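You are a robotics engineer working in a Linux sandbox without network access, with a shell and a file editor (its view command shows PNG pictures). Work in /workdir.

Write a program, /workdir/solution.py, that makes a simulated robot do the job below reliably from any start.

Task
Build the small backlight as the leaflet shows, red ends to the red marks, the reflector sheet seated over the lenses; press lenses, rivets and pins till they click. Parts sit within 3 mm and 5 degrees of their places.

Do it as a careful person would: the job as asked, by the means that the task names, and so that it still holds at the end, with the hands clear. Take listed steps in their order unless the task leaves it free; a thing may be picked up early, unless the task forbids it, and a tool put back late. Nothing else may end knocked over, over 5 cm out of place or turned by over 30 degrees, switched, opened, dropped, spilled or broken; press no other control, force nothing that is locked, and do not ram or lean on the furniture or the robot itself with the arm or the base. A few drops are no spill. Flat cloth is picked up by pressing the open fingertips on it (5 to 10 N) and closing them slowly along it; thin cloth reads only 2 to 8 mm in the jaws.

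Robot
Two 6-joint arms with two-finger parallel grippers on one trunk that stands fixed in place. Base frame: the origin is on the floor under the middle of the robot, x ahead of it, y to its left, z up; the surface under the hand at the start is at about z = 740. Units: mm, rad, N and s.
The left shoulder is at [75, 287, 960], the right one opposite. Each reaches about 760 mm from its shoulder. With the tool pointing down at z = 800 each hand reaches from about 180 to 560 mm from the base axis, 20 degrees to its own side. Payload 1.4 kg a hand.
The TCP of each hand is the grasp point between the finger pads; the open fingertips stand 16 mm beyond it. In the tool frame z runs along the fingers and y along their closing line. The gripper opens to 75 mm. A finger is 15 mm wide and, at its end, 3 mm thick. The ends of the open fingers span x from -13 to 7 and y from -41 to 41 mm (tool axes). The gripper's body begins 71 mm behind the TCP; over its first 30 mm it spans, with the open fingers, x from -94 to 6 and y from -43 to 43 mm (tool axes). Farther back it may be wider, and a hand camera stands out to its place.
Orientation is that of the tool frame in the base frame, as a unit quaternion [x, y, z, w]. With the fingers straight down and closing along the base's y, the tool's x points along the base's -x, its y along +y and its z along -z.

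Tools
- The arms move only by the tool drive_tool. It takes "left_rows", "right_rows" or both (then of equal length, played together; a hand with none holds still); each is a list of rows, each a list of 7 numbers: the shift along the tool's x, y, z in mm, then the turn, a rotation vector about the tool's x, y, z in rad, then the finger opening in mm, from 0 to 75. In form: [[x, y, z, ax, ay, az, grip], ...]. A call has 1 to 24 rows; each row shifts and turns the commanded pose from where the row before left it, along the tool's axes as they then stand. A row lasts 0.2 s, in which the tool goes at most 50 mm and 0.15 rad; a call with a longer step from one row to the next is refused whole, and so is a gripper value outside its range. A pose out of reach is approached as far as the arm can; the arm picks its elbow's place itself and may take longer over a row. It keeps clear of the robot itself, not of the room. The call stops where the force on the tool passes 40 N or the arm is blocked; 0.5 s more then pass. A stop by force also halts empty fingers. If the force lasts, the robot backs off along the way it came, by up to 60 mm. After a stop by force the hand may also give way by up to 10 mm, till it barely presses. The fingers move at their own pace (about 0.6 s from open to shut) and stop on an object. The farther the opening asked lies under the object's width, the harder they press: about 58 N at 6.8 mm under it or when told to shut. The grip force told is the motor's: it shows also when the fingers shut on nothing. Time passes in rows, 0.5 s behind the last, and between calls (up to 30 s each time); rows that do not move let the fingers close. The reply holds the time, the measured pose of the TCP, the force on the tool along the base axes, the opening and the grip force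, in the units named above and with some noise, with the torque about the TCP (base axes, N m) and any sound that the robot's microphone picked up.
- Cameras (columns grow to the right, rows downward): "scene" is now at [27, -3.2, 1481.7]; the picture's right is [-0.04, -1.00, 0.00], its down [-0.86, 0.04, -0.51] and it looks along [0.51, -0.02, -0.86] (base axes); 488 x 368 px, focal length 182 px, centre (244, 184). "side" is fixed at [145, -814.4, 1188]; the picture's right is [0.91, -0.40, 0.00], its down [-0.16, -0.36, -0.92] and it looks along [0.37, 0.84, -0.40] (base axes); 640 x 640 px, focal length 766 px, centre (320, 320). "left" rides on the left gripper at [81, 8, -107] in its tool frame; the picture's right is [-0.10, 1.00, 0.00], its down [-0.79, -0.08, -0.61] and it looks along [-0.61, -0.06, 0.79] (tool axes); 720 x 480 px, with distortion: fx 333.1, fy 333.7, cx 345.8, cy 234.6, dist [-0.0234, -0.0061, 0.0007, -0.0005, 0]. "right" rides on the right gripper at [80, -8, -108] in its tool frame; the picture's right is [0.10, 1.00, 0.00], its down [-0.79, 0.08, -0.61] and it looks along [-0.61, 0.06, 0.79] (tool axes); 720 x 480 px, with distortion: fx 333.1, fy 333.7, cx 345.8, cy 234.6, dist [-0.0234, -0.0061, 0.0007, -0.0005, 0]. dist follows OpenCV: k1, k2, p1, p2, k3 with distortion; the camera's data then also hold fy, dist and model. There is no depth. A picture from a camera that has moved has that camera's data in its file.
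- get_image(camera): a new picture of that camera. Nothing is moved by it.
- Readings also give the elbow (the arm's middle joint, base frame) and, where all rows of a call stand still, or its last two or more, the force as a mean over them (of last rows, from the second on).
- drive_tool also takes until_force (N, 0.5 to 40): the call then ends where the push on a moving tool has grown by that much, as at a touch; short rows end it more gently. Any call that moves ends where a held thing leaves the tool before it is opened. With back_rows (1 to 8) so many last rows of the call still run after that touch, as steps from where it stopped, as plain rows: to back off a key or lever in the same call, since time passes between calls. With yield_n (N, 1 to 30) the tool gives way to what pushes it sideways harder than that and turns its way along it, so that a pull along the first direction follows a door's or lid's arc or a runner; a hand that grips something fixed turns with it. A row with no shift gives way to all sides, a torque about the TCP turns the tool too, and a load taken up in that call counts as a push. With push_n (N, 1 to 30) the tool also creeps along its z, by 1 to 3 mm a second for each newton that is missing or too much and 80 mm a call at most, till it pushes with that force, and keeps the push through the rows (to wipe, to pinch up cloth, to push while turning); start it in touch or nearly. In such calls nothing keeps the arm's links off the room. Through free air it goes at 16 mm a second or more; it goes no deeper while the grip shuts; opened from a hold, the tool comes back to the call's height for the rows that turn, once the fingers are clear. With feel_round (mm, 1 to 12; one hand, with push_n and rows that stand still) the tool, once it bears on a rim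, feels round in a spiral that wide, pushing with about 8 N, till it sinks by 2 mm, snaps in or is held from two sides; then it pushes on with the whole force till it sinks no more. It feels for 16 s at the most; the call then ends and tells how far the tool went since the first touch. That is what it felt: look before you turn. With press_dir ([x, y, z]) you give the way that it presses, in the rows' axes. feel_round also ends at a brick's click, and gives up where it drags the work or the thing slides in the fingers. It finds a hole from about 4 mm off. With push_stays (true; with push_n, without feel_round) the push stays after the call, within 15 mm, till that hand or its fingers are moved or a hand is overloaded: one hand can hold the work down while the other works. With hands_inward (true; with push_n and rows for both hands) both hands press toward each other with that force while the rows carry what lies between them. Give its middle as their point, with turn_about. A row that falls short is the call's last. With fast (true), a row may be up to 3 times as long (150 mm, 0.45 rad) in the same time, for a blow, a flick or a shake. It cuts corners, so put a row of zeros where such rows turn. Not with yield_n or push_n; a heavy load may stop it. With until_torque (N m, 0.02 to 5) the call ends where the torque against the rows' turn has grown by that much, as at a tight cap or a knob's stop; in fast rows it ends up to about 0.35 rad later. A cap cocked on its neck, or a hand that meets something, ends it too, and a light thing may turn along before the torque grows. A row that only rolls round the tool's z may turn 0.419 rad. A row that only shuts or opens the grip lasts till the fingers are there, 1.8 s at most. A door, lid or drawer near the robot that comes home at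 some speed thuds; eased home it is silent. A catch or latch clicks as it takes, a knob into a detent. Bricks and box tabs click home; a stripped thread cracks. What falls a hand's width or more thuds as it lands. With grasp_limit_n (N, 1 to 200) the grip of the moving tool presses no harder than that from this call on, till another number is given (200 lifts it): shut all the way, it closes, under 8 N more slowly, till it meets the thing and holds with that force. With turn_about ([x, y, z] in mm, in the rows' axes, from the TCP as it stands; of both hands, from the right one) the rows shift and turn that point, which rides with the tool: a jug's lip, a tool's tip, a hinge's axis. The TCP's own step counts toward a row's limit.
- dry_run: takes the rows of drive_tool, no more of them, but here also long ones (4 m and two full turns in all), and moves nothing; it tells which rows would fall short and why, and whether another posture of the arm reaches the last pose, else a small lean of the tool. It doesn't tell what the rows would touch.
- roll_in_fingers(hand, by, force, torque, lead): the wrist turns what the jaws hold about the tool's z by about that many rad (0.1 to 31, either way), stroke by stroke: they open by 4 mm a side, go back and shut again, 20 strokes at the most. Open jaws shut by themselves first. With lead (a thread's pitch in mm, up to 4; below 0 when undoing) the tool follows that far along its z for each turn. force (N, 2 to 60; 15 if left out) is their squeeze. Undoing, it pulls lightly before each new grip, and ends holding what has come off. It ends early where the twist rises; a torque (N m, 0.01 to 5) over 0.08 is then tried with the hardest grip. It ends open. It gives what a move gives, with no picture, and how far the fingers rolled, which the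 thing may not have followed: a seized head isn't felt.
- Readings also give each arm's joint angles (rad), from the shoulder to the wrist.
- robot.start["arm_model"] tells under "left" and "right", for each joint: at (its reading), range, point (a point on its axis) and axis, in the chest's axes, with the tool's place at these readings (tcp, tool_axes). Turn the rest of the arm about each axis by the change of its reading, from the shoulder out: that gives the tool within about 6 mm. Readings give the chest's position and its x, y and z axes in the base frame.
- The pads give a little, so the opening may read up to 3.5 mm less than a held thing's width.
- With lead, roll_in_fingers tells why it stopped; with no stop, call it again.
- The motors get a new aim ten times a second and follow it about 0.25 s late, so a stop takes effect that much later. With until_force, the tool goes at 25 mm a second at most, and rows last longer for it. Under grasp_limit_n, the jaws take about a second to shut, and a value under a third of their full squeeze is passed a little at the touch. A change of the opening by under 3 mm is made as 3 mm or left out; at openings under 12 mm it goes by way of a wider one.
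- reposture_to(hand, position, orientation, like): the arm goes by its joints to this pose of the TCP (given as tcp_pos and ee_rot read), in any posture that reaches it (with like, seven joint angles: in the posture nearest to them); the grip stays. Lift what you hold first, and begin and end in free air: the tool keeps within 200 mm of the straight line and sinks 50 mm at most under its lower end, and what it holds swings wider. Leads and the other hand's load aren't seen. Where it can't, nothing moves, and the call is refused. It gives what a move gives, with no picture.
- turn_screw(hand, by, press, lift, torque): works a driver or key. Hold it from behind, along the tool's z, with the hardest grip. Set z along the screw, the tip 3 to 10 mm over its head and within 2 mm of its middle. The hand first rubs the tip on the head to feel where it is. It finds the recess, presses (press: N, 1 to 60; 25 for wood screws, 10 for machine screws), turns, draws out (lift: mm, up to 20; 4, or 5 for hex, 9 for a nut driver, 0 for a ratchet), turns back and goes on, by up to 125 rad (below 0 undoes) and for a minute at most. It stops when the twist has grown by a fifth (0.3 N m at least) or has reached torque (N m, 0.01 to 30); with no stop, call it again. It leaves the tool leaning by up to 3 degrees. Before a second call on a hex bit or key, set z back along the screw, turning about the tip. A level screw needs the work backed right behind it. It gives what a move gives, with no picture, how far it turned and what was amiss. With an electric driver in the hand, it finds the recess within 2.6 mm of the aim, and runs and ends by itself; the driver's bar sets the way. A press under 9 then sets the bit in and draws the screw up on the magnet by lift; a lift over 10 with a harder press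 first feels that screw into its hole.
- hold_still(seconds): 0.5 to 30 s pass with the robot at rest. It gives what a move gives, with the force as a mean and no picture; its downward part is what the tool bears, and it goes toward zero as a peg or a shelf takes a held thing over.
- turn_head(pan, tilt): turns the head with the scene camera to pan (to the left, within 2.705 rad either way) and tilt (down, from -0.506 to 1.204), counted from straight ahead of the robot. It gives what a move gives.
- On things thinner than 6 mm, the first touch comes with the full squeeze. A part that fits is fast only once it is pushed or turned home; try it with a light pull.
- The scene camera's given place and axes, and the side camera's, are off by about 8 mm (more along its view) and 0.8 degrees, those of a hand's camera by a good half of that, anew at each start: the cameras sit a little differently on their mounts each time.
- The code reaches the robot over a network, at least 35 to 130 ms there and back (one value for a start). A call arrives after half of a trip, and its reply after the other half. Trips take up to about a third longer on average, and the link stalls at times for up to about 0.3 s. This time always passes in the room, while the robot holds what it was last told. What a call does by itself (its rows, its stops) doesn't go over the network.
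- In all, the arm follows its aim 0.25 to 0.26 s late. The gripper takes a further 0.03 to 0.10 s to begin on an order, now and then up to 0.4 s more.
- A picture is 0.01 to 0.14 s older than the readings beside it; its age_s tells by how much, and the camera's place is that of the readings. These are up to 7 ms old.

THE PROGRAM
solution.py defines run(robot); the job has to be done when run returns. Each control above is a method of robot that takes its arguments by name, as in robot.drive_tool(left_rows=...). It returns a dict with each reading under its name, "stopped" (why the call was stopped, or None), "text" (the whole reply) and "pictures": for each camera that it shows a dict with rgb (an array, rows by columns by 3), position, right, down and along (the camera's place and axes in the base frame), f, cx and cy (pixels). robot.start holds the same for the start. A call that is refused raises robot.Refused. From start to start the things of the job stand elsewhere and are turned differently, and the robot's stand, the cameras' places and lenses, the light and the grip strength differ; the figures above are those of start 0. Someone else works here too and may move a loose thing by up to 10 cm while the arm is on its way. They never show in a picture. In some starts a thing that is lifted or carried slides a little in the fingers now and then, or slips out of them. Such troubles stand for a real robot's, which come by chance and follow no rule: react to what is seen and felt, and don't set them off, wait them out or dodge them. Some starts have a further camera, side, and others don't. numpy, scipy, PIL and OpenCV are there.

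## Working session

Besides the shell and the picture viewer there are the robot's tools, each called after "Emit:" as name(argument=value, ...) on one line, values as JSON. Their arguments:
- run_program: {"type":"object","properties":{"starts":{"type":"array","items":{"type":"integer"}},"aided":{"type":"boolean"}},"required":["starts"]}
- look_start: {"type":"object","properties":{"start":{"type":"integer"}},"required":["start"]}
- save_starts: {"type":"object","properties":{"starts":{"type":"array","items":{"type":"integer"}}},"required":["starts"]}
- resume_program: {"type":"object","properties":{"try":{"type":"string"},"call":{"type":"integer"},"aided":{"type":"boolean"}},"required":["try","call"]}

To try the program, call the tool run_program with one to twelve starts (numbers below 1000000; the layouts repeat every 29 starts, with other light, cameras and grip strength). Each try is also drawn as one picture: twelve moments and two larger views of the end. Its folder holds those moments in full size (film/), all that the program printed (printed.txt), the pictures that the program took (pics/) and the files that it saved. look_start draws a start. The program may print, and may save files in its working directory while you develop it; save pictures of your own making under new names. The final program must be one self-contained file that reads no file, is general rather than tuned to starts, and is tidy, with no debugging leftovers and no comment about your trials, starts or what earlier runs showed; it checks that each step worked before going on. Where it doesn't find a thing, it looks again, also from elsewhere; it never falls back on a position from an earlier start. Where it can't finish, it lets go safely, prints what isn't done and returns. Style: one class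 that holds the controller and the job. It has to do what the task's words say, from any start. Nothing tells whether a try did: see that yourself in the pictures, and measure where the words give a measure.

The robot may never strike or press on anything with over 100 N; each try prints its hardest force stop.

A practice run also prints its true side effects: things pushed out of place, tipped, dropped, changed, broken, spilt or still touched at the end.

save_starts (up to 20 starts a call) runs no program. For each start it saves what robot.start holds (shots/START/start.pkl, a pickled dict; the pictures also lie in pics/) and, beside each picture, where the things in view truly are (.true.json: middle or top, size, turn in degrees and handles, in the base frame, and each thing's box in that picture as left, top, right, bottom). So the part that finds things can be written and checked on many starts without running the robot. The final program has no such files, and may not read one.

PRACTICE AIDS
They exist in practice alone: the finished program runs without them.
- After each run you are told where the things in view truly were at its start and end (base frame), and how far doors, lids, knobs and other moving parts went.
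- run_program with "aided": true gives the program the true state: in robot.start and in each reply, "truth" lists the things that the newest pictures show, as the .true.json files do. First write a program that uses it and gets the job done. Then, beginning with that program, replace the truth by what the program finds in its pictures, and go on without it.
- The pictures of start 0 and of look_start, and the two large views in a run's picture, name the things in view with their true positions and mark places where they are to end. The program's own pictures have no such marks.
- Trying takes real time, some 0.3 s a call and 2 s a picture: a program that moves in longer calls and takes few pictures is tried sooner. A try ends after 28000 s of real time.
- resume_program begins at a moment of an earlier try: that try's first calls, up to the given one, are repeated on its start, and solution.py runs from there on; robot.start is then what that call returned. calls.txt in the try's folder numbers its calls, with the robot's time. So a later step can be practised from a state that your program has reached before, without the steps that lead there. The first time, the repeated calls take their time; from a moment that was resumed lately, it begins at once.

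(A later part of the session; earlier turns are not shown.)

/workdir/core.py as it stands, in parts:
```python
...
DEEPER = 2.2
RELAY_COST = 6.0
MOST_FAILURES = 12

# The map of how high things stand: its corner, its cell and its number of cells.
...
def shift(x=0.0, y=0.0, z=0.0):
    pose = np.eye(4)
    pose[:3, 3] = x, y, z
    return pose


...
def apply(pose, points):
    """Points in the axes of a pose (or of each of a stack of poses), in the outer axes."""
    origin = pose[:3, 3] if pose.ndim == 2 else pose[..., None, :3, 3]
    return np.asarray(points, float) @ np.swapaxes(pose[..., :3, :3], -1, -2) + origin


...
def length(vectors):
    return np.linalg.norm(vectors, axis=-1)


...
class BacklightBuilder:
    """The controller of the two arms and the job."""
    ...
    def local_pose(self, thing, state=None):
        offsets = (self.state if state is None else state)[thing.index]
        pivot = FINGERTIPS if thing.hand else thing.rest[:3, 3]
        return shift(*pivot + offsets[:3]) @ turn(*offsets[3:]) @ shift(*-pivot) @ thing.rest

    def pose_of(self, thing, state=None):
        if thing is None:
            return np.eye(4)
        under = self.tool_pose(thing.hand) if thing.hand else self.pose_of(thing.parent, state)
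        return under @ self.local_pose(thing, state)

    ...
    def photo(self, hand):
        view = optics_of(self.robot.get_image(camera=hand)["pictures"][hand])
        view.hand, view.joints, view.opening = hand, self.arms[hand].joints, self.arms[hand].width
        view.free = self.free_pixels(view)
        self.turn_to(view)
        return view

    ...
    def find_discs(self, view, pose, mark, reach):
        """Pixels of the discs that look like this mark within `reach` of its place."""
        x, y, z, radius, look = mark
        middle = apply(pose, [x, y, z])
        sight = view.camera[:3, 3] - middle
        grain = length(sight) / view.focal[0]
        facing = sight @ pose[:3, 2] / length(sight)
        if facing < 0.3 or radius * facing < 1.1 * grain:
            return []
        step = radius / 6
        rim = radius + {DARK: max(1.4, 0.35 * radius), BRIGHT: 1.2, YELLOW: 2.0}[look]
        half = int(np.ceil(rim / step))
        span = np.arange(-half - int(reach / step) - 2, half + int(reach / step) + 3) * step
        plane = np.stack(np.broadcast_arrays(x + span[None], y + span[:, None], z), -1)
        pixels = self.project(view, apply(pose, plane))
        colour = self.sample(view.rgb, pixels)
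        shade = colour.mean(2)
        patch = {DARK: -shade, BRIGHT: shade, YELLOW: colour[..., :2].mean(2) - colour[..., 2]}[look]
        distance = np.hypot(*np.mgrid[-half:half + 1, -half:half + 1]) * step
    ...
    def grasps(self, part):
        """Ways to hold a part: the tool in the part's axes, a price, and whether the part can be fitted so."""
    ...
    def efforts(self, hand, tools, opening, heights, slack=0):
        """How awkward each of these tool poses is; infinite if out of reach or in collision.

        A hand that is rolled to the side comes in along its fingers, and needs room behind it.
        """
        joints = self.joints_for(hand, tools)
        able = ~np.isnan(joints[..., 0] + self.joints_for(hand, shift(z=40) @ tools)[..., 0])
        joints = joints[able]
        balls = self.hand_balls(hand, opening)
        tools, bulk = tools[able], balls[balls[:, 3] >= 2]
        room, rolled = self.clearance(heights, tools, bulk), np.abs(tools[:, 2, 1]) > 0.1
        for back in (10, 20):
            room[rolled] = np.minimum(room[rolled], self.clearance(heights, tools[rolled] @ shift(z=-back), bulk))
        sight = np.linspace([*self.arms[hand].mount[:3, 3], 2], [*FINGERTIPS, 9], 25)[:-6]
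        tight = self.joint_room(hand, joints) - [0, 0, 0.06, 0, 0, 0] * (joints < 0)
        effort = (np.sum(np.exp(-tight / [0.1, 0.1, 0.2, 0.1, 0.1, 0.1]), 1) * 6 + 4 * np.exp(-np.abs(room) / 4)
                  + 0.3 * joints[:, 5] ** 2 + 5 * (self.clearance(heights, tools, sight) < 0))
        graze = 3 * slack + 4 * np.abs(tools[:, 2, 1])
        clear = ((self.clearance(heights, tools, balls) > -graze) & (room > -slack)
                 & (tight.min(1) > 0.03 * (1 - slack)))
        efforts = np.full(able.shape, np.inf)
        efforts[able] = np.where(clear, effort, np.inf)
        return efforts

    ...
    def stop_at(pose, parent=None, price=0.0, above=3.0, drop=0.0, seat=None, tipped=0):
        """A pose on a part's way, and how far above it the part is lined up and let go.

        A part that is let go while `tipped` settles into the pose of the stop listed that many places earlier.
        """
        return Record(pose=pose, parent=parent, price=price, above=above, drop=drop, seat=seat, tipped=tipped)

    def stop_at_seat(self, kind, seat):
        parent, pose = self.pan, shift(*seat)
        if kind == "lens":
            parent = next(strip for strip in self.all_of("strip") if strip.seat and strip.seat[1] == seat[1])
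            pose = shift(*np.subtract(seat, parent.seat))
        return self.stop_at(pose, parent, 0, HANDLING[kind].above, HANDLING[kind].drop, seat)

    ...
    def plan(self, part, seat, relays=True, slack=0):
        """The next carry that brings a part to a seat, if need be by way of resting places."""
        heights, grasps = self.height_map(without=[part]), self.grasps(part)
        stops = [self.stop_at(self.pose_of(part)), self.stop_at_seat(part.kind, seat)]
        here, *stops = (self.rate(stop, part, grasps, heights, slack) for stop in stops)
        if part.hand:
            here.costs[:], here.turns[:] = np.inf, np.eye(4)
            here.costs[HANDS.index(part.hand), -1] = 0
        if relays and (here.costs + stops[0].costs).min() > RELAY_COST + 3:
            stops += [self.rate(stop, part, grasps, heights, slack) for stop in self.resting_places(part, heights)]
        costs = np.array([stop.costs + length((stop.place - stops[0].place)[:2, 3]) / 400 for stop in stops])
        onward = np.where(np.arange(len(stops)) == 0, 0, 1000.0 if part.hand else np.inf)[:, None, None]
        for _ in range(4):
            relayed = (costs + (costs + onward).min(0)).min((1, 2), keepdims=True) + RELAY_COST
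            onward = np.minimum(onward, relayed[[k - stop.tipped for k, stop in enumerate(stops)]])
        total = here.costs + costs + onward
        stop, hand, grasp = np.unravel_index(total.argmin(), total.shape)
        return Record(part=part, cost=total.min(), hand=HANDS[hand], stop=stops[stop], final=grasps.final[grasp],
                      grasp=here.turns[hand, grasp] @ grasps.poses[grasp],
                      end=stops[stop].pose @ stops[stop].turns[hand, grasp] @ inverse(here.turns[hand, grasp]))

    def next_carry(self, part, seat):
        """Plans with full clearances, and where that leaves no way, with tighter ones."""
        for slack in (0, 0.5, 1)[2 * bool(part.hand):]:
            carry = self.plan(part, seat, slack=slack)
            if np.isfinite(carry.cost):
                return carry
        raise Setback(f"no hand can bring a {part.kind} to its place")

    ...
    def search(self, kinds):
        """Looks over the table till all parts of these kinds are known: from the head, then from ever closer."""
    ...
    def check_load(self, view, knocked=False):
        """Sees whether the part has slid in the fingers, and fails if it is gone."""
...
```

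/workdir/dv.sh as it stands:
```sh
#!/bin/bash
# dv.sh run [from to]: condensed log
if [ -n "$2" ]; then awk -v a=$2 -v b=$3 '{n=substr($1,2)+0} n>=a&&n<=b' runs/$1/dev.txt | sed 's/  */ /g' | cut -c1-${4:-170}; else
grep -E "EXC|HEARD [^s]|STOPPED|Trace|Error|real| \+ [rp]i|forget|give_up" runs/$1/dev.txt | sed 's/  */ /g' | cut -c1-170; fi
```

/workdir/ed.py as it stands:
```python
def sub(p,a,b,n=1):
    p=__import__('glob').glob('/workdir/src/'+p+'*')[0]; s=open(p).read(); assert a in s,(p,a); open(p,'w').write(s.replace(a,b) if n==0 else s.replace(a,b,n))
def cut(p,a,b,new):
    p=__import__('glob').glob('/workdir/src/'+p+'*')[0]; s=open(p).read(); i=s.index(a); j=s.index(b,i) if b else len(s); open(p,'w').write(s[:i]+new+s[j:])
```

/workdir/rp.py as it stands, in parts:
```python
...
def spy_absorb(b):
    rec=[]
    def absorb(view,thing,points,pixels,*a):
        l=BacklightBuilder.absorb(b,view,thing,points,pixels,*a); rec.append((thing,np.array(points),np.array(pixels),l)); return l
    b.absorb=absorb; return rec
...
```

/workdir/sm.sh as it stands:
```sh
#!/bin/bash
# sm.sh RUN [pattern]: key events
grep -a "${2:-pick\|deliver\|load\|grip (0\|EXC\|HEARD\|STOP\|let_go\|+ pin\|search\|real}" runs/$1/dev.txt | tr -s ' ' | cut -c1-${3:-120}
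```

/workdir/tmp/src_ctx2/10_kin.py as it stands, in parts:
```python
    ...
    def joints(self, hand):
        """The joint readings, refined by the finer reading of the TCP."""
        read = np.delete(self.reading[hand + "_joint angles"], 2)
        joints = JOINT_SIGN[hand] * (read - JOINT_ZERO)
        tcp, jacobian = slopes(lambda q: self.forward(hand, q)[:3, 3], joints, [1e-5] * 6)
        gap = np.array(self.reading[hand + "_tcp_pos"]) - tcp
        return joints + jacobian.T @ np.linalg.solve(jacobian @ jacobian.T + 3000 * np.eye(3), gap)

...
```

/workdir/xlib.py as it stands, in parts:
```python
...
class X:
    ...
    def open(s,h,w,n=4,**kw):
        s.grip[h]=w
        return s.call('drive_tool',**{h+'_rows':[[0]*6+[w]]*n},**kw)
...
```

View /workdir/tmp/m.png

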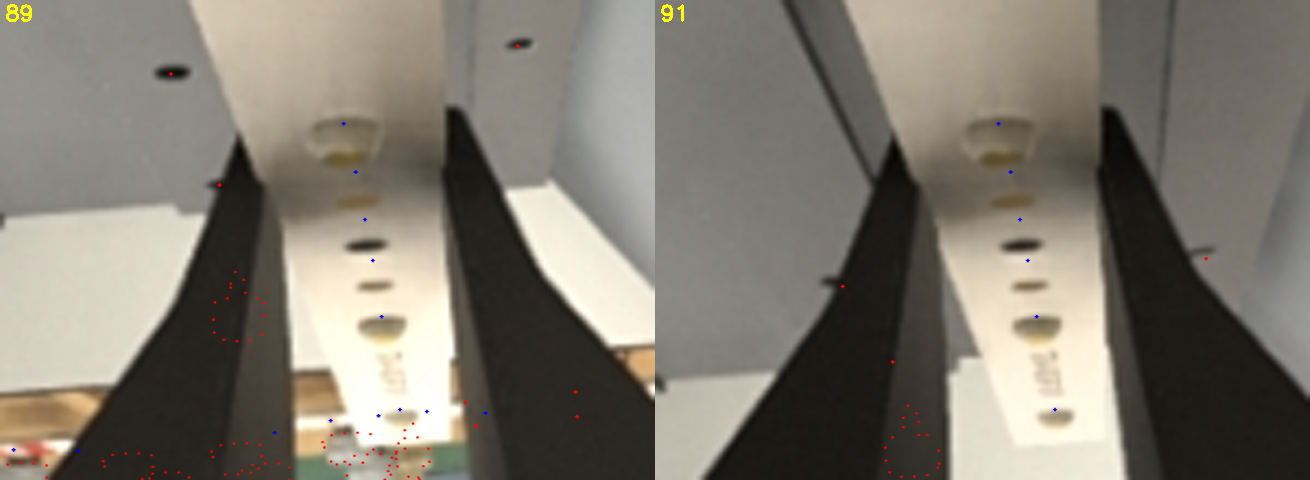

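```bash
cd /workdir; cat > tmp/a51.py <<'E'
import sys,re,os; from rp import *
def cases(pat):
    for d in sorted(glob.glob('runs/'+pat)):
        if not os.path.exists(d+'/dev.txt'): continue
        held=False; out=[]
        for l in open(d+'/dev.txt',errors='ignore'):
            if ' deliver ' in l: held=' strip#' in l
            if ' let_go ' in l: held=False
            if held and ' load w' in l: out.append(int(l[1:].split()[0]))
        if out: yield os.path.basename(d),out[:6]
if __name__=='__main__':
  for pat in sys.argv[1:]:
    for run,idx in cases(pat):
        R=Rep(run)
        for i in idx:
            if R.L[i][0]!='get_image': continue
            v=R.photo(i,True); b=R.b; s=b.arms[v.hand].held
            T=[t for t in tru(R,i,'strip')]
            P0=apply(b.pose_of(s),[0,0,2.65]); t=min(T,key=lambda t:length(t[0]-P0)) if T else ([0,0,0],0,0)
            rec=spy_absorb(b)
            try: BacklightBuilder.check_load(b,v)
            except Setback as e: print(e)
            P=b.pose_of(s); P1=apply(P,[0,0,2.65])
            print(run,i,'x%4.0f'%(inverse(b.local_pose(s))@shift(z=16))[0,3],'err0',((P0-t[0])@P[:3,:3]).round(1),'err1',((P1-t[0])@P[:3,:3]).round(1),'pitch %.1f/%d'%(np.degrees(P[2,0]),t[2]),[r[1][:,0].astype(int).tolist() for r in rec])
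E
PYTHONPATH=.:$PYTHONPATH python3 tmp/a51.py '046_*' 2>&1 | cut -c1-200
```

```text
046_start290 71 x -11 err0 [2.5 0.4 0.3] err1 [1.9 0.3 0.2] pitch -0.2/1 [[0, -16, -35, -103]]
046_start290 73 x -11 err0 [ 2.9  0.3 -0.4] err1 [ 2.3  0.3 -0.2] pitch -0.4/0 [[-16, -35, -103, 0]]
046_start290 91 x -57 err0 [ 1.8  0.5 -0.8] err1 [1.  0.4 0.3] pitch -0.1/0 [[-103, -126]]
046_start290 93 x -56 err0 [1.2 0.7 0.2] err1 [0.9 0.8 0.5] pitch -0.0/0 [[-103, -126]]
046_start292 59 x -12 err0 [-0.4 -0.1  1.1] err1 [-0.7 -0.2  1.6] pitch -0.5/0 [[0, -103, -16, -35]]
046_start292 61 x -11 err0 [-0.8  0.9 -0.9] err1 [-1.2  0.9 -0.8] pitch -0.4/0 [[0, -103, -35, -16]]
046_start292 81 x -13 err0 [-1.3 -0.3  0.1] err1 [-0.7 -0.3  0.1] pitch -0.4/0 [[0, -16, -35]]
046_start292 83 x -13 err0 [-1.2 -1.3  0.1] err1 [-1.  -1.3 -0.1] pitch -0.3/0 [[-16, -35, 0]]
046_start294 75 x -11 err0 [0.4 0.9 0. ] err1 [0.3 0.9 0.4] pitch -0.5/1 [[0, -103, -35, -16]]
046_start294 77 x -10 err0 [0.5 1.2 0. ] err1 [0.1 1.2 0.1] pitch -0.4/0 [[-16, -103, -35, 0]]
046_start294 99 x -57 err0 [ 0.5  1.5 -0.5] err1 [0.2 1.7 0.6] pitch -0.1/1 [[-126, -103]]
046_start294 101 x -57 err0 [2.2 0.2 0.1] err1 [1.9 0.2 0.5] pitch 0.1/0 [[-126, -103]]
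046_start297 86 x -14 err0 [-2.1  1.6 -2.8] err1 [-1.   1.6 -0.9] pitch 0.1/0 [[0, -16, -35, 16, 35]]
046_start297 88 x -14 err0 [-1.4  1.5 -0.7] err1 [-1.3  1.5 -0.8] pitch 0.1/0 [[-16, -35, 35, 16, 0]]
046_start297 106 x -12 err0 [-0.8  1.5 -0.3] err1 [-0.8  1.5 -0.1] pitch -0.3/0 [[-103, 35, -35, -16, 0]]
046_start297 108 x -12 err0 [-0.4  0.9  0. ] err1 [-0.6  0.9  0.1] pitch -0.5/0 [[0, -103, 35, -35, -16]]
046_start303 85 x -56 err0 [ 2.5 -1.2  0.3] err1 [ 2.  -1.2  1.2] pitch -0.1/0 [[-103, -126]]
046_start303 87 x -56 err0 [-0.2 -1.9  1. ] err1 [-0.4 -2.   1.2] pitch -0.0/0 [[-103, -126]]
046_start303 113 x -13 err0 [-1.5 -0.  -0. ] err1 [-1.  -0.1  0.7] pitch 0.1/0 [[-103, -35]]
046_start303 115 x -13 err0 [0.4 0.4 0.5] err1 [0.5 0.4 0.5] pitch -0.1/0 [[-35, -103]]
046_start308 73 x -11 err0 [1.5 0.7 0.3] err1 [1.6 0.6 0.2] pitch -0.2/1 [[-103, -35, -16, 0]]
046_start308 75 x -10 err0 [ 2.6  0.7 -0.5] err1 [ 2.   0.6 -0.4] pitch -0.4/0 [[-16, -35, -103, 0]]
046_start308 117 x  18 err0 [-0.9  1.4 -0.2] err1 [-0.8  1.3  0. ] pitch -0.5/0 [[0, -35]]
046_start308 119 x  18 err0 [-0.8  1.5  0.3] err1 [-1.   1.6  0.4] pitch -0.1/0 [[0, -35]]
046_start311 65 x -12 err0 [ 1.7  0.4 -1. ] err1 [ 1.8  0.4 -1. ] pitch -0.1/0 [[-16, 0, -35, 16, 35]]
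046_start311 67 x -13 err0 [ 0.9  0.3 -0.6] err1 [ 1.2  0.2 -0.8] pitch 0.3/0 [[0, -16, -35, 16, 35]]
046_start311 91 x -13 err0 [ 0.6 -0.6 -1.1] err1 [ 0.9 -0.7 -1.1] pitch -0.0/0 [[0, -16, -35, 35]]
046_start311 93 x -13 err0 [ 2.2 -0.2 -0.8] err1 [ 2.6 -0.3 -1. ] pitch -0.1/0 [[0, -16, -35, 35]]
046_start312 75 x -57 err0 [-0.6  1.2 -0.6] err1 [-0.7  1.5  0.3] pitch -0.2/0 [[-103, -126]]
046_start312 77 x -57 err0 [-0.5  1.  -0.4] err1 [-0.7  1.  -0.2] pitch -0.1/0 [[-126, -103]]
046_start312 98 x -13 err0 [ 1.8  1.6 -0.3] err1 [ 1.9  1.5 -0.3] pitch 0.0/0 [[-16, -35, 0, 35]]
046_start312 116 x -14 err0 [-1.1  0.6 -0.3] err1 [-1.4  0.4 -0.6] pitch -0.3/0 [[16, 0, 35, -35]]
046_start312 118 x -13 err0 [-0.4 -0.   0.3] err1 [-0.4 -0.   0.1] pitch -0.5/0 [[16, 35, 0, -35]]
046_start315 89 x -13 err0 [-1.1  0.5 -3.1] err1 [-1.1  0.5 -3.1] pitch -0.3/0 []
046_start315 91 x -16 err0 [-1.5 -0.5 -3.8] err1 [ 2.3 -1.3 -7.2] pitch -2.3/0 [[0, -16, -103]]
046_start315 177 x -56 err0 [-0.2  0.4 -1. ] err1 [-1.   0.3  0.3] pitch -0.3/1 [[-126, -103]]
046_start315 179 x -56 err0 [ 0.2 -0.6 -0.2] err1 [-0.1 -0.6  0.2] pitch 0.2/0 [[-103, -126]]
046_start316 90 x -56 err0 [ 1.3  2.  -0.1] err1 [0.8 2.1 0.7] pitch -0.4/0 [[-103, -126]]
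046_start316 92 x -56 err0 [1.  2.  0.8] err1 [0.6 1.8 1. ] pitch -0.2/0 [[-126, -103]]
046_start316 115 x -12 err0 [1.5 1.7 0. ] err1 [1.7 1.6 0.7] pitch 0.0/0 [[-103, 0, -16, -35]]
046_start316 117 x -11 err0 [ 2.5  1.9 -0.2] err1 [ 2.   1.9 -0. ] pitch -0.2/0 [[0, -103, -16, -35]]
046_start317 92 x -18 err0 [-3.  -0.1  1.3] err1 [-0.7  0.   1.3] pitch -1.1/1 [[-126, -103, -35, -16, 0, 35]]
046_start317 94 x -18 err0 [-0.5  2.1  1. ] err1 [-0.7  2.   0.6] pitch -0.5/1 [[-16, -103, -126, -35, 35, 0]]
046_start317 115 x  15 err0 [ 0.6 -1.9 -0.2] err1 [ 0.6 -1.9 -0.3] pitch 0.3/0 [[-16, -35, 35, 0]]
046_start317 131 x  14 err0 [-0.3 -1.8  0.4] err1 [-0.2 -1.8  0.2] pitch 0.4/0 [[0, -35, -16, 35]]
046_start317 148 x  14 err0 [ 0.4 -2.1 -0.7] err1 [ 0.5 -2.1 -1. ] pitch 0.6/0 [[0, -35, -16, 35]]
046_start317 164 x  14 err0 [ 0.7 -1.5 -0.2] err1 [ 0.8 -1.4 -0.5] pitch 0.6/0 [[0, -35, -16, 35]]
046_start318 69 x -13 err0 [-1.   0.9 -0.2] err1 [-0.9  0.8 -0.1] pitch -0.4/1 [[0, -16, -35, 16, 35]]
046_start318 71 x -14 err0 [-1.3  0.6 -0.7] err1 [-1.2  0.6 -0.9] pitch 0.0/0 [[-16, 0, -35, 16, 35]]
046_start318 92 x -12 err0 [-2.3  0.3 -0.6] err1 [-1.6  0.2 -0.3] pitch -0.4/0 [[-16, 35, -35, 0]]
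046_start318 94 x -12 err0 [-1.2 -0.  -0.1] err1 [-1.  -0.1 -0.3] pitch -0.1/0 [[0, -35, -16, 35]]
```

```bash
cd /workdir; cat > tmp/e91.py <<'E'
from ed import *
sub('30','''        step = radius / 6
''','''        step, reach = radius / 6, max(reach, min(reach / facing, 20))
''')
E
PYTHONPATH=. python3 tmp/e91.py; PYTHONPATH=.:$PYTHONPATH python3 tmp/a51.py '046_start315' '046_start297' '046_start29[02]' 2>&1 | cut -c1-150; ./sm.sh 046_start317 "pick\|deliver\|EXC\|grip (0" 150 | head -42
```

```text
046_start315 89 x -13 err0 [-1.1  0.5 -3.1] err1 [-0.6  0.4 -0.2] pitch -0.4/0 [[0, -103, -35]]
046_start315 91 x -13 err0 [-1.6 -0.5 -3.7] err1 [-1.3 -0.5 -0.8] pitch -0.4/0 [[0, -103, -35]]
046_start315 177 x -56 err0 [-0.2  0.4 -1. ] err1 [-1.   0.3  0.3] pitch -0.3/1 [[-126, -103]]
046_start315 179 x -56 err0 [ 0.2 -0.6 -0.2] err1 [-0.1 -0.6  0.2] pitch 0.2/0 [[-126, -103]]
046_start297 86 x -14 err0 [-2.1  1.6 -2.8] err1 [-1.   1.6 -0.9] pitch 0.1/0 [[-16, -35, 0, 16, 35]]
046_start297 88 x -14 err0 [-1.4  1.5 -0.7] err1 [-1.3  1.5 -0.8] pitch 0.1/0 [[-16, -35, 35, 16, 0]]
046_start297 106 x -12 err0 [-0.8  1.5 -0.3] err1 [-0.8  1.5 -0.1] pitch -0.3/0 [[-16, 35, -35, 0, -103]]
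046_start297 108 x -12 err0 [-0.4  0.9  0. ] err1 [-0.6  0.9  0.1] pitch -0.5/0 [[0, -103, 35, -35, -16]]
046_start290 71 x -11 err0 [2.5 0.4 0.3] err1 [1.9 0.3 0.2] pitch -0.2/1 [[-103, -35, -16, 0]]
046_start290 73 x -11 err0 [ 2.9  0.3 -0.4] err1 [ 2.3  0.3 -0.2] pitch -0.4/0 [[-103, 0, -16, -35]]
046_start290 91 x -57 err0 [ 1.8  0.5 -0.8] err1 [1.  0.4 0.3] pitch -0.1/0 [[-103, -126]]
046_start290 93 x -56 err0 [1.2 0.7 0.2] err1 [0.9 0.8 0.5] pitch -0.0/0 [[-126, -103]]
046_start292 59 x -12 err0 [-0.4 -0.1  1.1] err1 [-0.7 -0.2  1.6] pitch -0.5/0 [[-16, -35, -103, 0]]
046_start292 61 x -11 err0 [-0.8  0.9 -0.9] err1 [-1.2  0.9 -0.8] pitch -0.4/0 [[-103, 0, -35, -16]]
046_start292 81 x -13 err0 [-1.3 -0.3  0.1] err1 [-0.7 -0.3  0.1] pitch -0.4/0 [[0, -16, -35]]
046_start292 83 x -13 err0 [-1.2 -1.3  0.1] err1 [-1.  -1.3 -0.1] pitch -0.3/0 [[-35, 0, -16]]
[63 182s] pick right strip#12[ 405.7 -124.4 762. ]y0t0 cost16.8 lean5 -> [ 593. -213. 740.]
[70 209s] grip (0, 30) 17.2 [ 419.6 -124.7 760.4]
[72 210s] deliver right strip#12[ 407. -124.6 799.2]y-0t0 cost16.2 lean5 -> [ 593. -213. 740.]
[73 215s] EXC RuntimeError('stopped in row 12 (right hand): the held thing left the tool; the commanded pose is now the measured one')
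[81 237s] pick right strip#12[ 489.9 -143.2 763. ]y-37t7 cost9.2 lean10 -> (0.0, 34.0, 8.0)
[88 252s] grip (0, 30) 17.0 [ 479.3 -131.4 762. ]
[89 253s] deliver right strip#12[ 491.1 -141.3 801.5]y-37t8 cost3.9 lean10 -> (0.0, 34.0, 8.0)
[103 286s] pick right strip#13[ 405.7 -174.5 762. ]y0t0 cost17.6 lean5 -> [ 593. -213. 740.]
[111 303s] grip (0, 30) 17.2 [ 420. -175.1 760.5]
[113 305s] deliver right strip#13[ 405.7 -174.8 799.8]y0t0 cost16.3 lean5 -> [343. -81. 740.]
[120 316s] pick right strip#13[343. -81. 740.]y0t0 cost17.8 lean5 -> [ 593. -213. 740.]
[127 325s] grip (0, 30) 17.0 [357.8 -81.5 740.8]
[129 326s] deliver right strip#13[343.6 -81.3 776.8]y0t0 cost16.3 lean5 -> [343. -81. 740.]
[136 336s] pick right strip#13[343. -81. 740.]y0t0 cost17.7 lean5 -> [ 593. -213. 740.]
[144 346s] grip (0, 30) 16.8 [356.2 -80.4 740.8]
[146 348s] deliver right strip#13[342.7 -80.3 776.8]y0t0 cost16.2 lean5 -> [343. -81. 740.]
[153 358s] pick right strip#13[343. -81. 740.]y0t0 cost17.8 lean5 -> [ 593. -213. 740.]
[160 367s] grip (0, 30) 17.0 [357.4 -81.5 740.9]
[162 368s] deliver right strip#13[343.1 -81.7 776.8]y0t0 cost16.2 lean5 -> [343. -81. 740.]
[169 378s] pick right strip#13[343. -81. 740.]y0t0 cost17.8 lean5 -> [ 593. -213. 740.]
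[176 386s] grip (0, 30) 17.0 [356.5 -82.1 740.8]
[178 388s] deliver right strip#13[342.5 -82.1 776.9]y0t0 cost16.2 lean5 -> [343. -81. 740.]
[185 398s] pick right strip#13[343. -81. 740.]y0t0 cost17.8 lean5 -> [ 593. -213. 740.]
[192 406s] grip (0, 30) 17.0 [357.3 -80.3 740.9]
[194 408s] deliver right strip#13[343.4 -80.2 777.2]y0t0 cost16.1 lean5 -> [343. -81. 740.]
[201 418s] pick right strip#13[343. -81. 740.]y0t0 cost17.8 lean5 -> [ 593. -213. 740.]
[208 427s] grip (0, 30) 17.0 [357.3 -80.7 741. ]
[210 428s] deliver right strip#13[343.7 -81.1 776.2]y-0t0 cost16.1 lean5 -> [343. -81. 740.]
[217 438s] EXC RuntimeError('a strip does not get to its place')
[220 444s] pick right strip#13[343. -81. 740.]y0t0 cost18.5 lean5 -> [ 593. -213. 740.]
[227 460s] grip (0, 30) 17.0 [356.2 -81.3 740.8]
[229 462s] deliver right strip#13[343.3 -80.6 777.3]y0t0 cost17.4 lean5 -> [ 593. -213. 740.]
[237 478s] pick right strip#13[ 593. -213. 740.]y-90t0 cost5.7 lean35 -> (0.0, -34.0, 8.0)
[254 504s] grip (0, 30) 0.0 [ 593.9 -188. 743.1]
[255 505s] EXC RuntimeError('the strip did not come into the jaws')
[261 522s] pick right strip#13[ 591.7 -210.6 740. ]y-90t0 cost6.7 lean15 -> (0.0, -34.0, 8.0)
[275 542s] grip (0, 30) 17.0 [ 590.9 -268.9 740.6]
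[276 543s] deliver right strip#13[ 587.6 -210. 775.2]y-90t1 cost3.5 lean15 -> (0.0, -34.0, 8.0)
[292 577s] pick left lens#14[ 260.9 -231.7 761. ]y-0t0 cost0.9 lean32 -> (-103.0, 34.0, 11.0)
[298 588s] grip (0, 50) 17.2 [ 261.3 -234.6 763.8]
[299 590s] deliver left lens#14[ 260.5 -232.5 799.6]y0t0 cost6.6 lean32 -> [-103. 0. 11.]
[306 601s] pick left lens#14[506.6 121.2 751. ]y54t0 cost0.4 lean20 -> (-103.0, 34.0, 11.0)
```

```bash
cd /workdir; cat > tmp/e92.py <<'E'
from ed import *
sub('45','''        joints = joints[able]
''','''        joints, slack = joints[able], np.broadcast_to(slack, able.shape)[able]
''')
sub('45','''        stops = [self.stop_at(self.pose_of(part)), self.stop_at_seat(part.kind, seat)]
''','''        slack = np.r_[[slack] * (len(grasps.poses) - 1), 1 if part.hand else slack]
        stops = [self.stop_at(self.pose_of(part)), self.stop_at_seat(part.kind, seat)]
''')
sub('45','1000.0 if part.hand else np.inf','DEAD_END if part.hand else np.inf')
sub('45','''        for slack in (0, 0.5, 1)[2 * bool(part.hand):]:
            carry = self.plan(part, seat, slack=slack)
            if np.isfinite(carry.cost):
''','''        for slack, most in ((0, DEAD_END), (0.5, DEAD_END), (1, np.inf)):
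            carry = self.plan(part, seat, slack=slack)
            if carry.cost < most:
''')
sub('00','''RELAY_COST = 6.0
''','''RELAY_COST = 6.0
DEAD_END = 1000.0
''')
E
PYTHONPATH=. python3 tmp/e92.py; ./dv.sh 046_start292 508 546 140; ./dv.sh 046_start311 612 627 140
```

```text
[508 864s] mv [415.4 32.5 767.1] miss [ 0.2 -0.4 -0.5] F [-0.05 0.12 -0.39] w 12.2
[509 866s] mv [415.4 32.5 763.1] miss [ 0.3 -0.1 0.8] F [-0.45 -0.03 1.2 ] w 12.2
[510 867s] mv [415.4 32.5 758.1] miss [-0.2 0.1 0.8] F [ 0.5 -0.1 1.5] w 12.2
[511 868s] mv [415.4 32.5 753.1] miss [-0.1 0.2 2.1] F [-1.1 -0.2 5.1] w 12.2
[511 869s] HEARD snap
[512 869s] mv [415.4 32.5 753.1] miss [-1. -0.3 -0.8] F [-0.9 0. 15.3] w 12.2
[513 869s] mv [415.4 32.5 753.1] miss [-0.5 0.5 1. ] F [-3.6 -3.4 1.4] w 12.2
[513 869s] let_go right [-70. 59. 3.5] pan#9[487.6 87. 740. ]y77t0
[514 870s] grip (23,) 23.4 [416.6 33.1 754.2]
[515 872s] mv [416.6 33.1 789.2] miss [ 0.1 -0.7 -2.8] F [-0.14 0.17 -1.39] w 23.4
[515 872s] fit_one rivet
[515 872s] pick right rivet#24[ 760.8 -209.3 740. ]y-2t0 cost26.8 lean55 -> [343. 151. 740.]
[517 879s] look right ('rivet', True) pin#25:85/0.34/d0.5 rivet#24:76/0.43/d0.2
[518 882s] mv [ 750.4 -211.2 764.7] miss [0.4 0.4 0.5] F [-6.79 -0.58 1.83] w 26.2
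[519 882s] look right ('rivet', True) pin#25:53/0.38/d1.9 rivet#24:60/0.60/d0.6
[520 883s] mv [ 756.5 -209. 760.4] miss [0.1 0.6 0.9] F [-3.73 -0.56 1.08] w 26.2
[521 885s] mv [ 756.5 -209. 760.4] miss [ 0.3 -0.1 -1. ] F [-1.04 0.08 0.52] w 26.2
[522 885s] look right ('rivet', True) pin#25:54/0.47/d0.6 rivet#24:61/0.53/d0.4
[523 886s] mv [ 761.9 -207. 756.4] miss [-0.1 -0.1 1.2] F [-6.31 -1.1 1.31] w 26.2
[524 887s] mv [ 761.9 -207. 756.4] miss [ 0.6 -0.2 -0.3] F [-6.2 -1.05 1.3 ] w 26.2
[525 887s] look right ('rivet', True) pin#25:50/0.35/d1.6 rivet#24:67/0.67/d0.4
[526 889s] mv [ 766.5 -205.2 752.9] miss [-0.8 -1.1 -1.3] F [-0.28 -0.19 0.14] w 26.2
[527 890s] mv [ 766.5 -205.2 752.9] miss [ 0.2 0.1 -0.8] F [-0.59 0.02 0.26] w 26.2
[528 890s] look right ('rivet', True) rivet#24:76/0.61/d0.5
[529 892s] mv [ 766.5 -205.1 752.9] miss [ 0.6 -0.2 1.1] F [-6.38 -1.04 0.82] w 26.2
[530 893s] mv [ 766.5 -205.1 752.9] miss [-0.4 0.3 -0.2] F [2.82 0.44 0.15] w 26.2
[531 895s] grip (0, 20) 8.0 [ 767. -204.6 753.3]
[532 896s] grip (26,) 25.9 [ 767. -205. 751.6]
[532 896s] EXC RuntimeError('the rivet did not come into the jaws')
[532 896s] withdraw
[533 898s] mv [ 758.3 -193.7 786.6] miss [-1.2 0. -2.8] F [ 6.51 0.92 -1.56] w 25.9
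[533 898s] forget rivet#24[ 761.5 -208.9 739.7]y-2t0
[533 898s] take_stock
[536 904s] inspect pan#9[487.6 87. 740. ]y77t0
[538 910s] look left ('pan', True) sheet#10:16/0.30/d1.9 pan#9:6/1.18/d0.2
[538 910s] fit_one rivet
[538 910s] search ['rivet']
[540 915s] examine [ 761.5 -208.9 752. ]
[542 921s] look right pin#25:72/0.27/d0.9
[544 923s] look right pin#25:88/0.25/d1.1
[544 923s] + rivet#30[ 745.7 -208.5 747. ]y-60t90
[544 923s] EXC RuntimeError('no hand can bring a rivet to its place')
[544 923s] withdraw
[544 923s] take_stock
[546 942s] inspect pan#9[487.1 87.6 740. ]y77t0
[612 965s] look left ('pan', True) sheet#10:7/0.25/d1.8
[612 965s] load w 12.3 [-3.08 0.13 -1.83 -0.41 0.07 0.33] pin#28:47/0.14/d3.6
[613 968s] mv [530.5 404.5 767.7] miss [0.2 1.3 2.1] F [-0.37 -0.53 1.4 ] w 12.3
[614 968s] look left sheet#10:6/0.38/d1.4
[614 968s] load w 12.3 [-3.05 0.17 -1.68 -0.61 0.42 0.48] pin#28:46/0.13/d0.2
[614 968s] press_home left 
[615 969s] mv [530.4 404.6 765.9] miss [-0.7 -0. 0.3] F [ 0.03 -0.31 0.89] w 12.3
[616 970s] mv [530.4 404.6 761.9] miss [ 0.6 -0.3 -0.1] F [-0.07 0.06 1.82] w 12.3
[617 971s] mv [530.4 404.6 761.9] miss [ 0. -0. 0.] F [-0.27 -0.07 -0.63] w 12.3
[618 972s] mv [530.4 404.6 756.9] miss [ 0.8 -0.2 2.4] F [-2.1 -1. 4.4] w 12.3
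[619 973s] mv [530.4 404.6 751.9] miss [ 0.7 -0.3 4.3] F [-4.7 -0.7 10.9] w 12.3
[620 974s] mv [530.4 404.6 751.9] miss [-0.4 -0. 0.2] F [-7.4 -2.1 17.4] w 12.3
[621 975s] mv [530.4 404.6 751.9] miss [-0.7 -0.8 -0.3] F [-6.9 -0.4 20.3] w 12.3
[622 976s] mv [530.4 404.6 751.9] miss [-1.3 -0.7 -1.1] F [-6.8 -0.8 24. ] w 12.3
[623 977s] mv [530.4 404.6 751.9] miss [ 1. -0.7 3.4] F [ 0. -1.1 0.9] w 12.3
[624 979s] mv [528.9 404.3 765.9] miss [-9.8 -2.6 -8.4] F [ 4.07 0.82 -7.98] w 12.3
[625 980s] mv [528.9 404.3 765.9] miss [-9.3 -1.9 -6.1] F [-0.52 -0.49 -9.45] w 12.3
[626 981s] mv [528.9 404.3 765.9] miss [-8.2 -1.6 -5.1] F [ 0.21 0.01 -8.04] w 12.3
[627 981s] look left 
[627 981s] EXC TypeError("trace.<locals>.loaded() got an unexpected keyword argument 'knocked'")
[627 981s] Traceback (most recent call last):
[627 981s] real 2089 cpu 186
```

```bash
cd /workdir; ./dv.sh 046_start311 598 612 140 | grep -v look; python3 sh.py 046_start311 614 627 -c 230,130,470,290; cp tmp/m.png tmp/m1.png; python3 sh.py 046_start292 522 528 -c 230,130,470,290; python3 -c "
import cv2,numpy as np
cv2.imwrite('tmp/m.png',np.vstack([cv2.imread('tmp/m1.png'),cv2.imread('tmp/m.png')]))"
```

```text
[598 944s] mv [530.1 154.2 759.9] miss [ 0.3 -0.4 3.1] F [-3.4 0.3 4.1] w 12.3
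[599 945s] mv [530.1 154.2 759.9] miss [-0.4 -0.4 -0.7] F [ 2.3 -0.6 9.8] w 12.3
[599 946s] HEARD snap
[600 946s] mv [530.1 154.2 759.9] miss [-0.7 0.5 -6.1] F [ 3.3 -1.7 14.7] w 12.3
[601 947s] mv [530.1 154.2 755.9] miss [ 0.8 -0. 1.1] F [-3.1 0.8 -3.9] w 12.3
[601 947s] let_go left [125. 0. 3.5] pan#9[529.3 279.5 740. ]y-90t0
[602 948s] grip (23,) 23.3 [530. 154.4 756.3]
[603 950s] mv [530.1 154.5 791.3] miss [-3.4 0.2 -0.5] F [ 3.46 -0.87 -1.2 ] w 23.3
[603 950s] fit_one pin
[603 950s] pick left pin#28[ 360.6 -222. 740. ]y-0t0 cost1.1 lean36 -> (-125.0, 0.0, 3.5)
[606 956s] mv [ 362.1 -224.8 756.9] miss [ 1.5 -0.7 2.3] F [-0.97 0.9 1.55] w 26.3
[608 958s] mv [ 362. -224.7 754.4] miss [-0.3 0. -0.4] F [-0.12 -0.12 0.92] w 26.3
[609 959s] grip (0, 50) 12.3 [ 362.6 -224.6 753.5]
[610 960s] mv [ 362.6 -224.6 793.5] miss [-0.7 -0.5 0.5] F [ 1.01 -1.18 -0.97] w 12.3
[610 960s] deliver left pin#28[ 360.3 -222.3 780.5]y1t0 cost0.0 lean36 -> (-125.0, 0.0, 3.5)
[612 965s] load w 12.3 [-3.08 0.13 -1.83 -0.41 0.07 0.33] pin#28:47/0.14/d3.6
```

View /workdir/tmp/m.png

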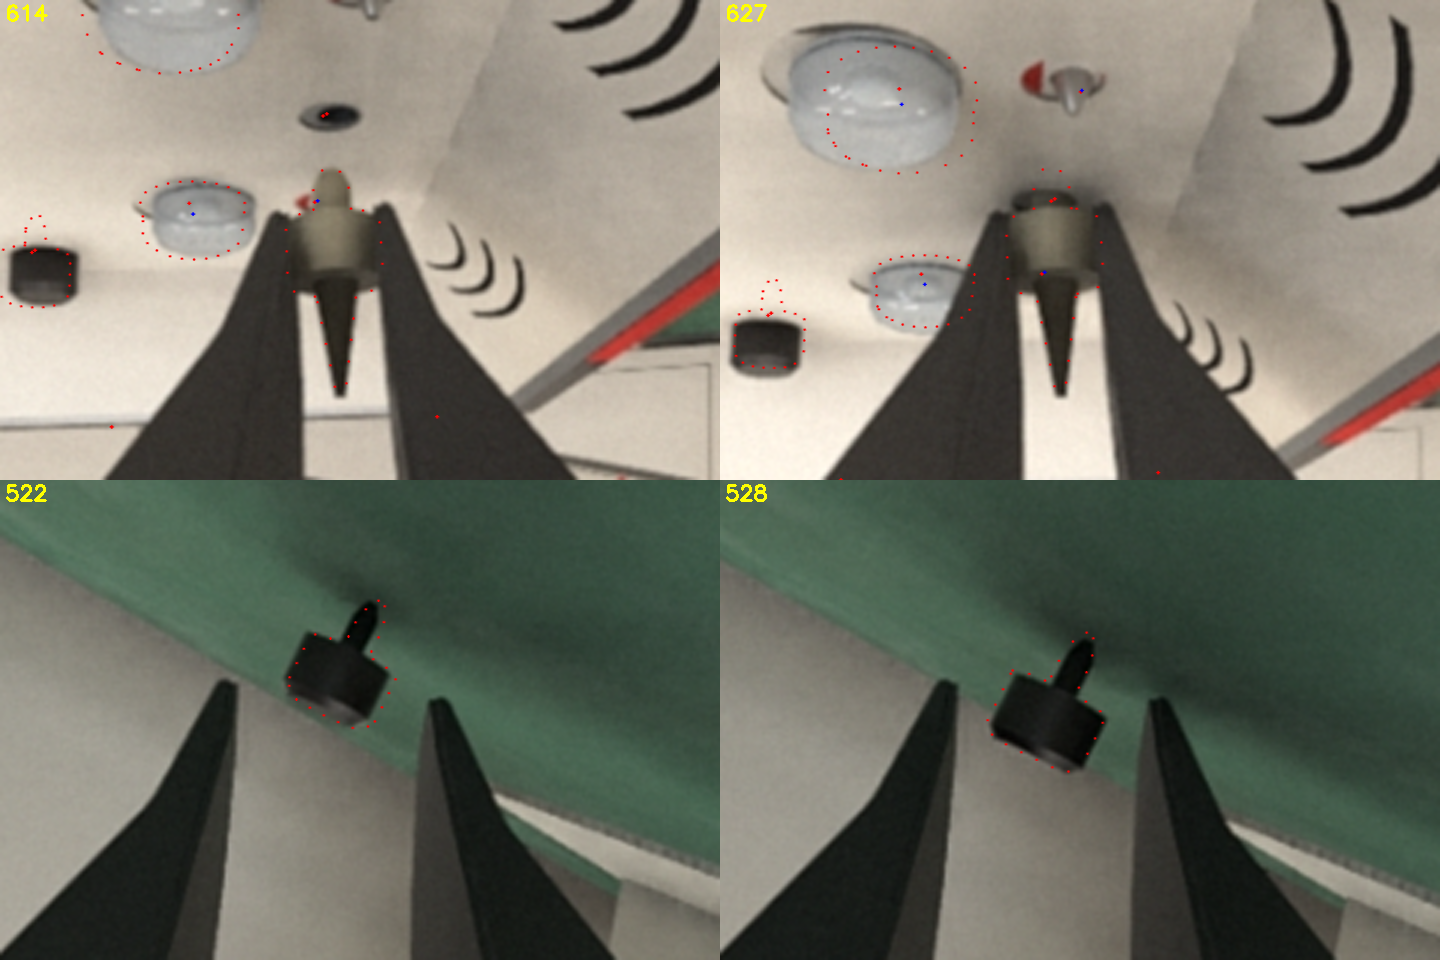

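```bash
cd /workdir; cat > tmp/a52.py <<'E'
import glob,re,sys,numpy as np
num=lambda s:np.array([float(x) for x in s.split()])
tot={}
for f in sorted(glob.glob('runs/04[56]_*/dev.txt')+glob.glob('runs/04[7-9]_*/dev.txt')+glob.glob('runs/05*/dev.txt')):
    if len(sys.argv)>1 and not any(a in f for a in sys.argv[1:]): continue
    inp=False
    for l in open(f,errors='ignore'):
        if ' deliver ' in l: kind=re.search(r'(\w+)#',l)[1]; lean=re.search(r'lean(\d+)',l)[1]; load=''
        if ' load w' in l and not inp: load=re.search(r'\[([^\]]*)\]',l.split('load')[1])[1]
        if 'press_home' in l and 'File' not in l and l[0]=='[': inp=True; seq=[]; i0=l.split()[0]; continue
        if inp and ' mv ' in l:
            a=re.findall(r'\[([^\]]*)\]',l)[1:]; seq.append((num(a[0]),num(a[1]),num(a[2])))
        if inp and ('let_go' in l or 'EXC' in l or ' deliver' in l):
            inp=False
            z=[s[0][2] for s in seq]; ups=[k for k in range(1,len(z)) if z[k]>z[k-1]+4.5 and k<len(z)-1]
            t=tot.setdefault(kind,[0,0]); t[0]+=1; t[1]+=bool(ups)
            if ups:
                out=[]
                top=max(z)
                for a,b in zip([0]+ups,ups+[len(z)]):
                    s=max(seq[a:b],key=lambda s:s[2][2]); out.append('F%.0f d%.1f pull%.0f'%(s[2][2],s[0][2]+s[1][2]-top+{'lens':5,'strip':12.5}.get(kind,12)+.22*s[2][2],min(q[2][2] for q in seq[a:a+2])))
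                print(f[5:17],i0,kind,lean,num(load)[[0,2]].round(1) if load else '',' | '.join(out))
print(tot)
E
python3 tmp/a52.py
```

```text
045_start262 [472 rivet 32 [-0.3 -0.1] F27 d5.6 pull0 | F22 d-1.8 pull-2
045_start267 [494 rivet 44 [-0.3  0.2] F21 d8.2 pull0 | F24 d0.8 pull-2
045_start273 [563 pin 8 [-0.3  0.6] F17 d6.8 pull-1 | F25 d7.1 pull-1 | F14 d-0.6 pull-1
045_start276 [512 rivet 52 [-1.   0.4] F23 d3.9 pull-1 | F22 d-2.4 pull-1
045_start276 [687 pin 16 [-0.4  0.5] F17 d8.0 pull-0 | F11 d-0.6 pull-2
045_start279 [580 rivet 51  F26 d-22.2 pull-2 | F26 d-24.0 pull-2 | F28 d-28.6 pull-1 | F17 d-31.3 pull-1 | F26 d-27.8 pull-1 | F27 d-25.3 pull-2
045_start279 [718 pin 28 [-0.2  0.3] F18 d7.3 pull-0 | F16 d6.7 pull-1 | F18 d6.8 pull1 | F16 d6.7 pull-1 | F18 d-1.3 pull-1
045_start281 [543 rivet 36 [-0.8 -0.4] F20 d7.4 pull0 | F12 d-1.0 pull-2
045_start285 [459 rivet 24 [0.3 0. ] F14 d6.9 pull0 | F17 d6.9 pull-2 | F28 d3.4 pull-1 | F28 d4.8 pull-2 | F11 d-1.1 pull-1
045_start285 [588 pin 16 [0.  0.7] F20 d9.1 pull-0 | F14 d0.4 pull-2
045_start285 [637 pin 20 [-0.8  0.3] F13 d8.2 pull-2 | F22 d9.4 pull-1 | F13 d0.7 pull-1
046_start290 [453 rivet 40 [-0.5 -0.3] F18 d8.9 pull1 | F-1 d12.0 pull-2
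046_start297 [176 lens 20 [0. 0.] F23 d2.6 pull0 | F1 d5.5 pull1
046_start303 [488 rivet 32 [-1.6 -1. ] F26 d10.9 pull1 | F-2 d11.9 pull-2
046_start311 [614 pin 36 [-3.  -1.7] F24 d2.2 pull1 | F-8 d1.8 pull-9
046_start316 [469 rivet 24 [ 0.  -0.3] F15 d7.4 pull0 | F-0 d13.0 pull-1
{'strip': [48, 0], 'lens': [178, 1], 'rivet': [79, 9], 'pin': [66, 6]}
```

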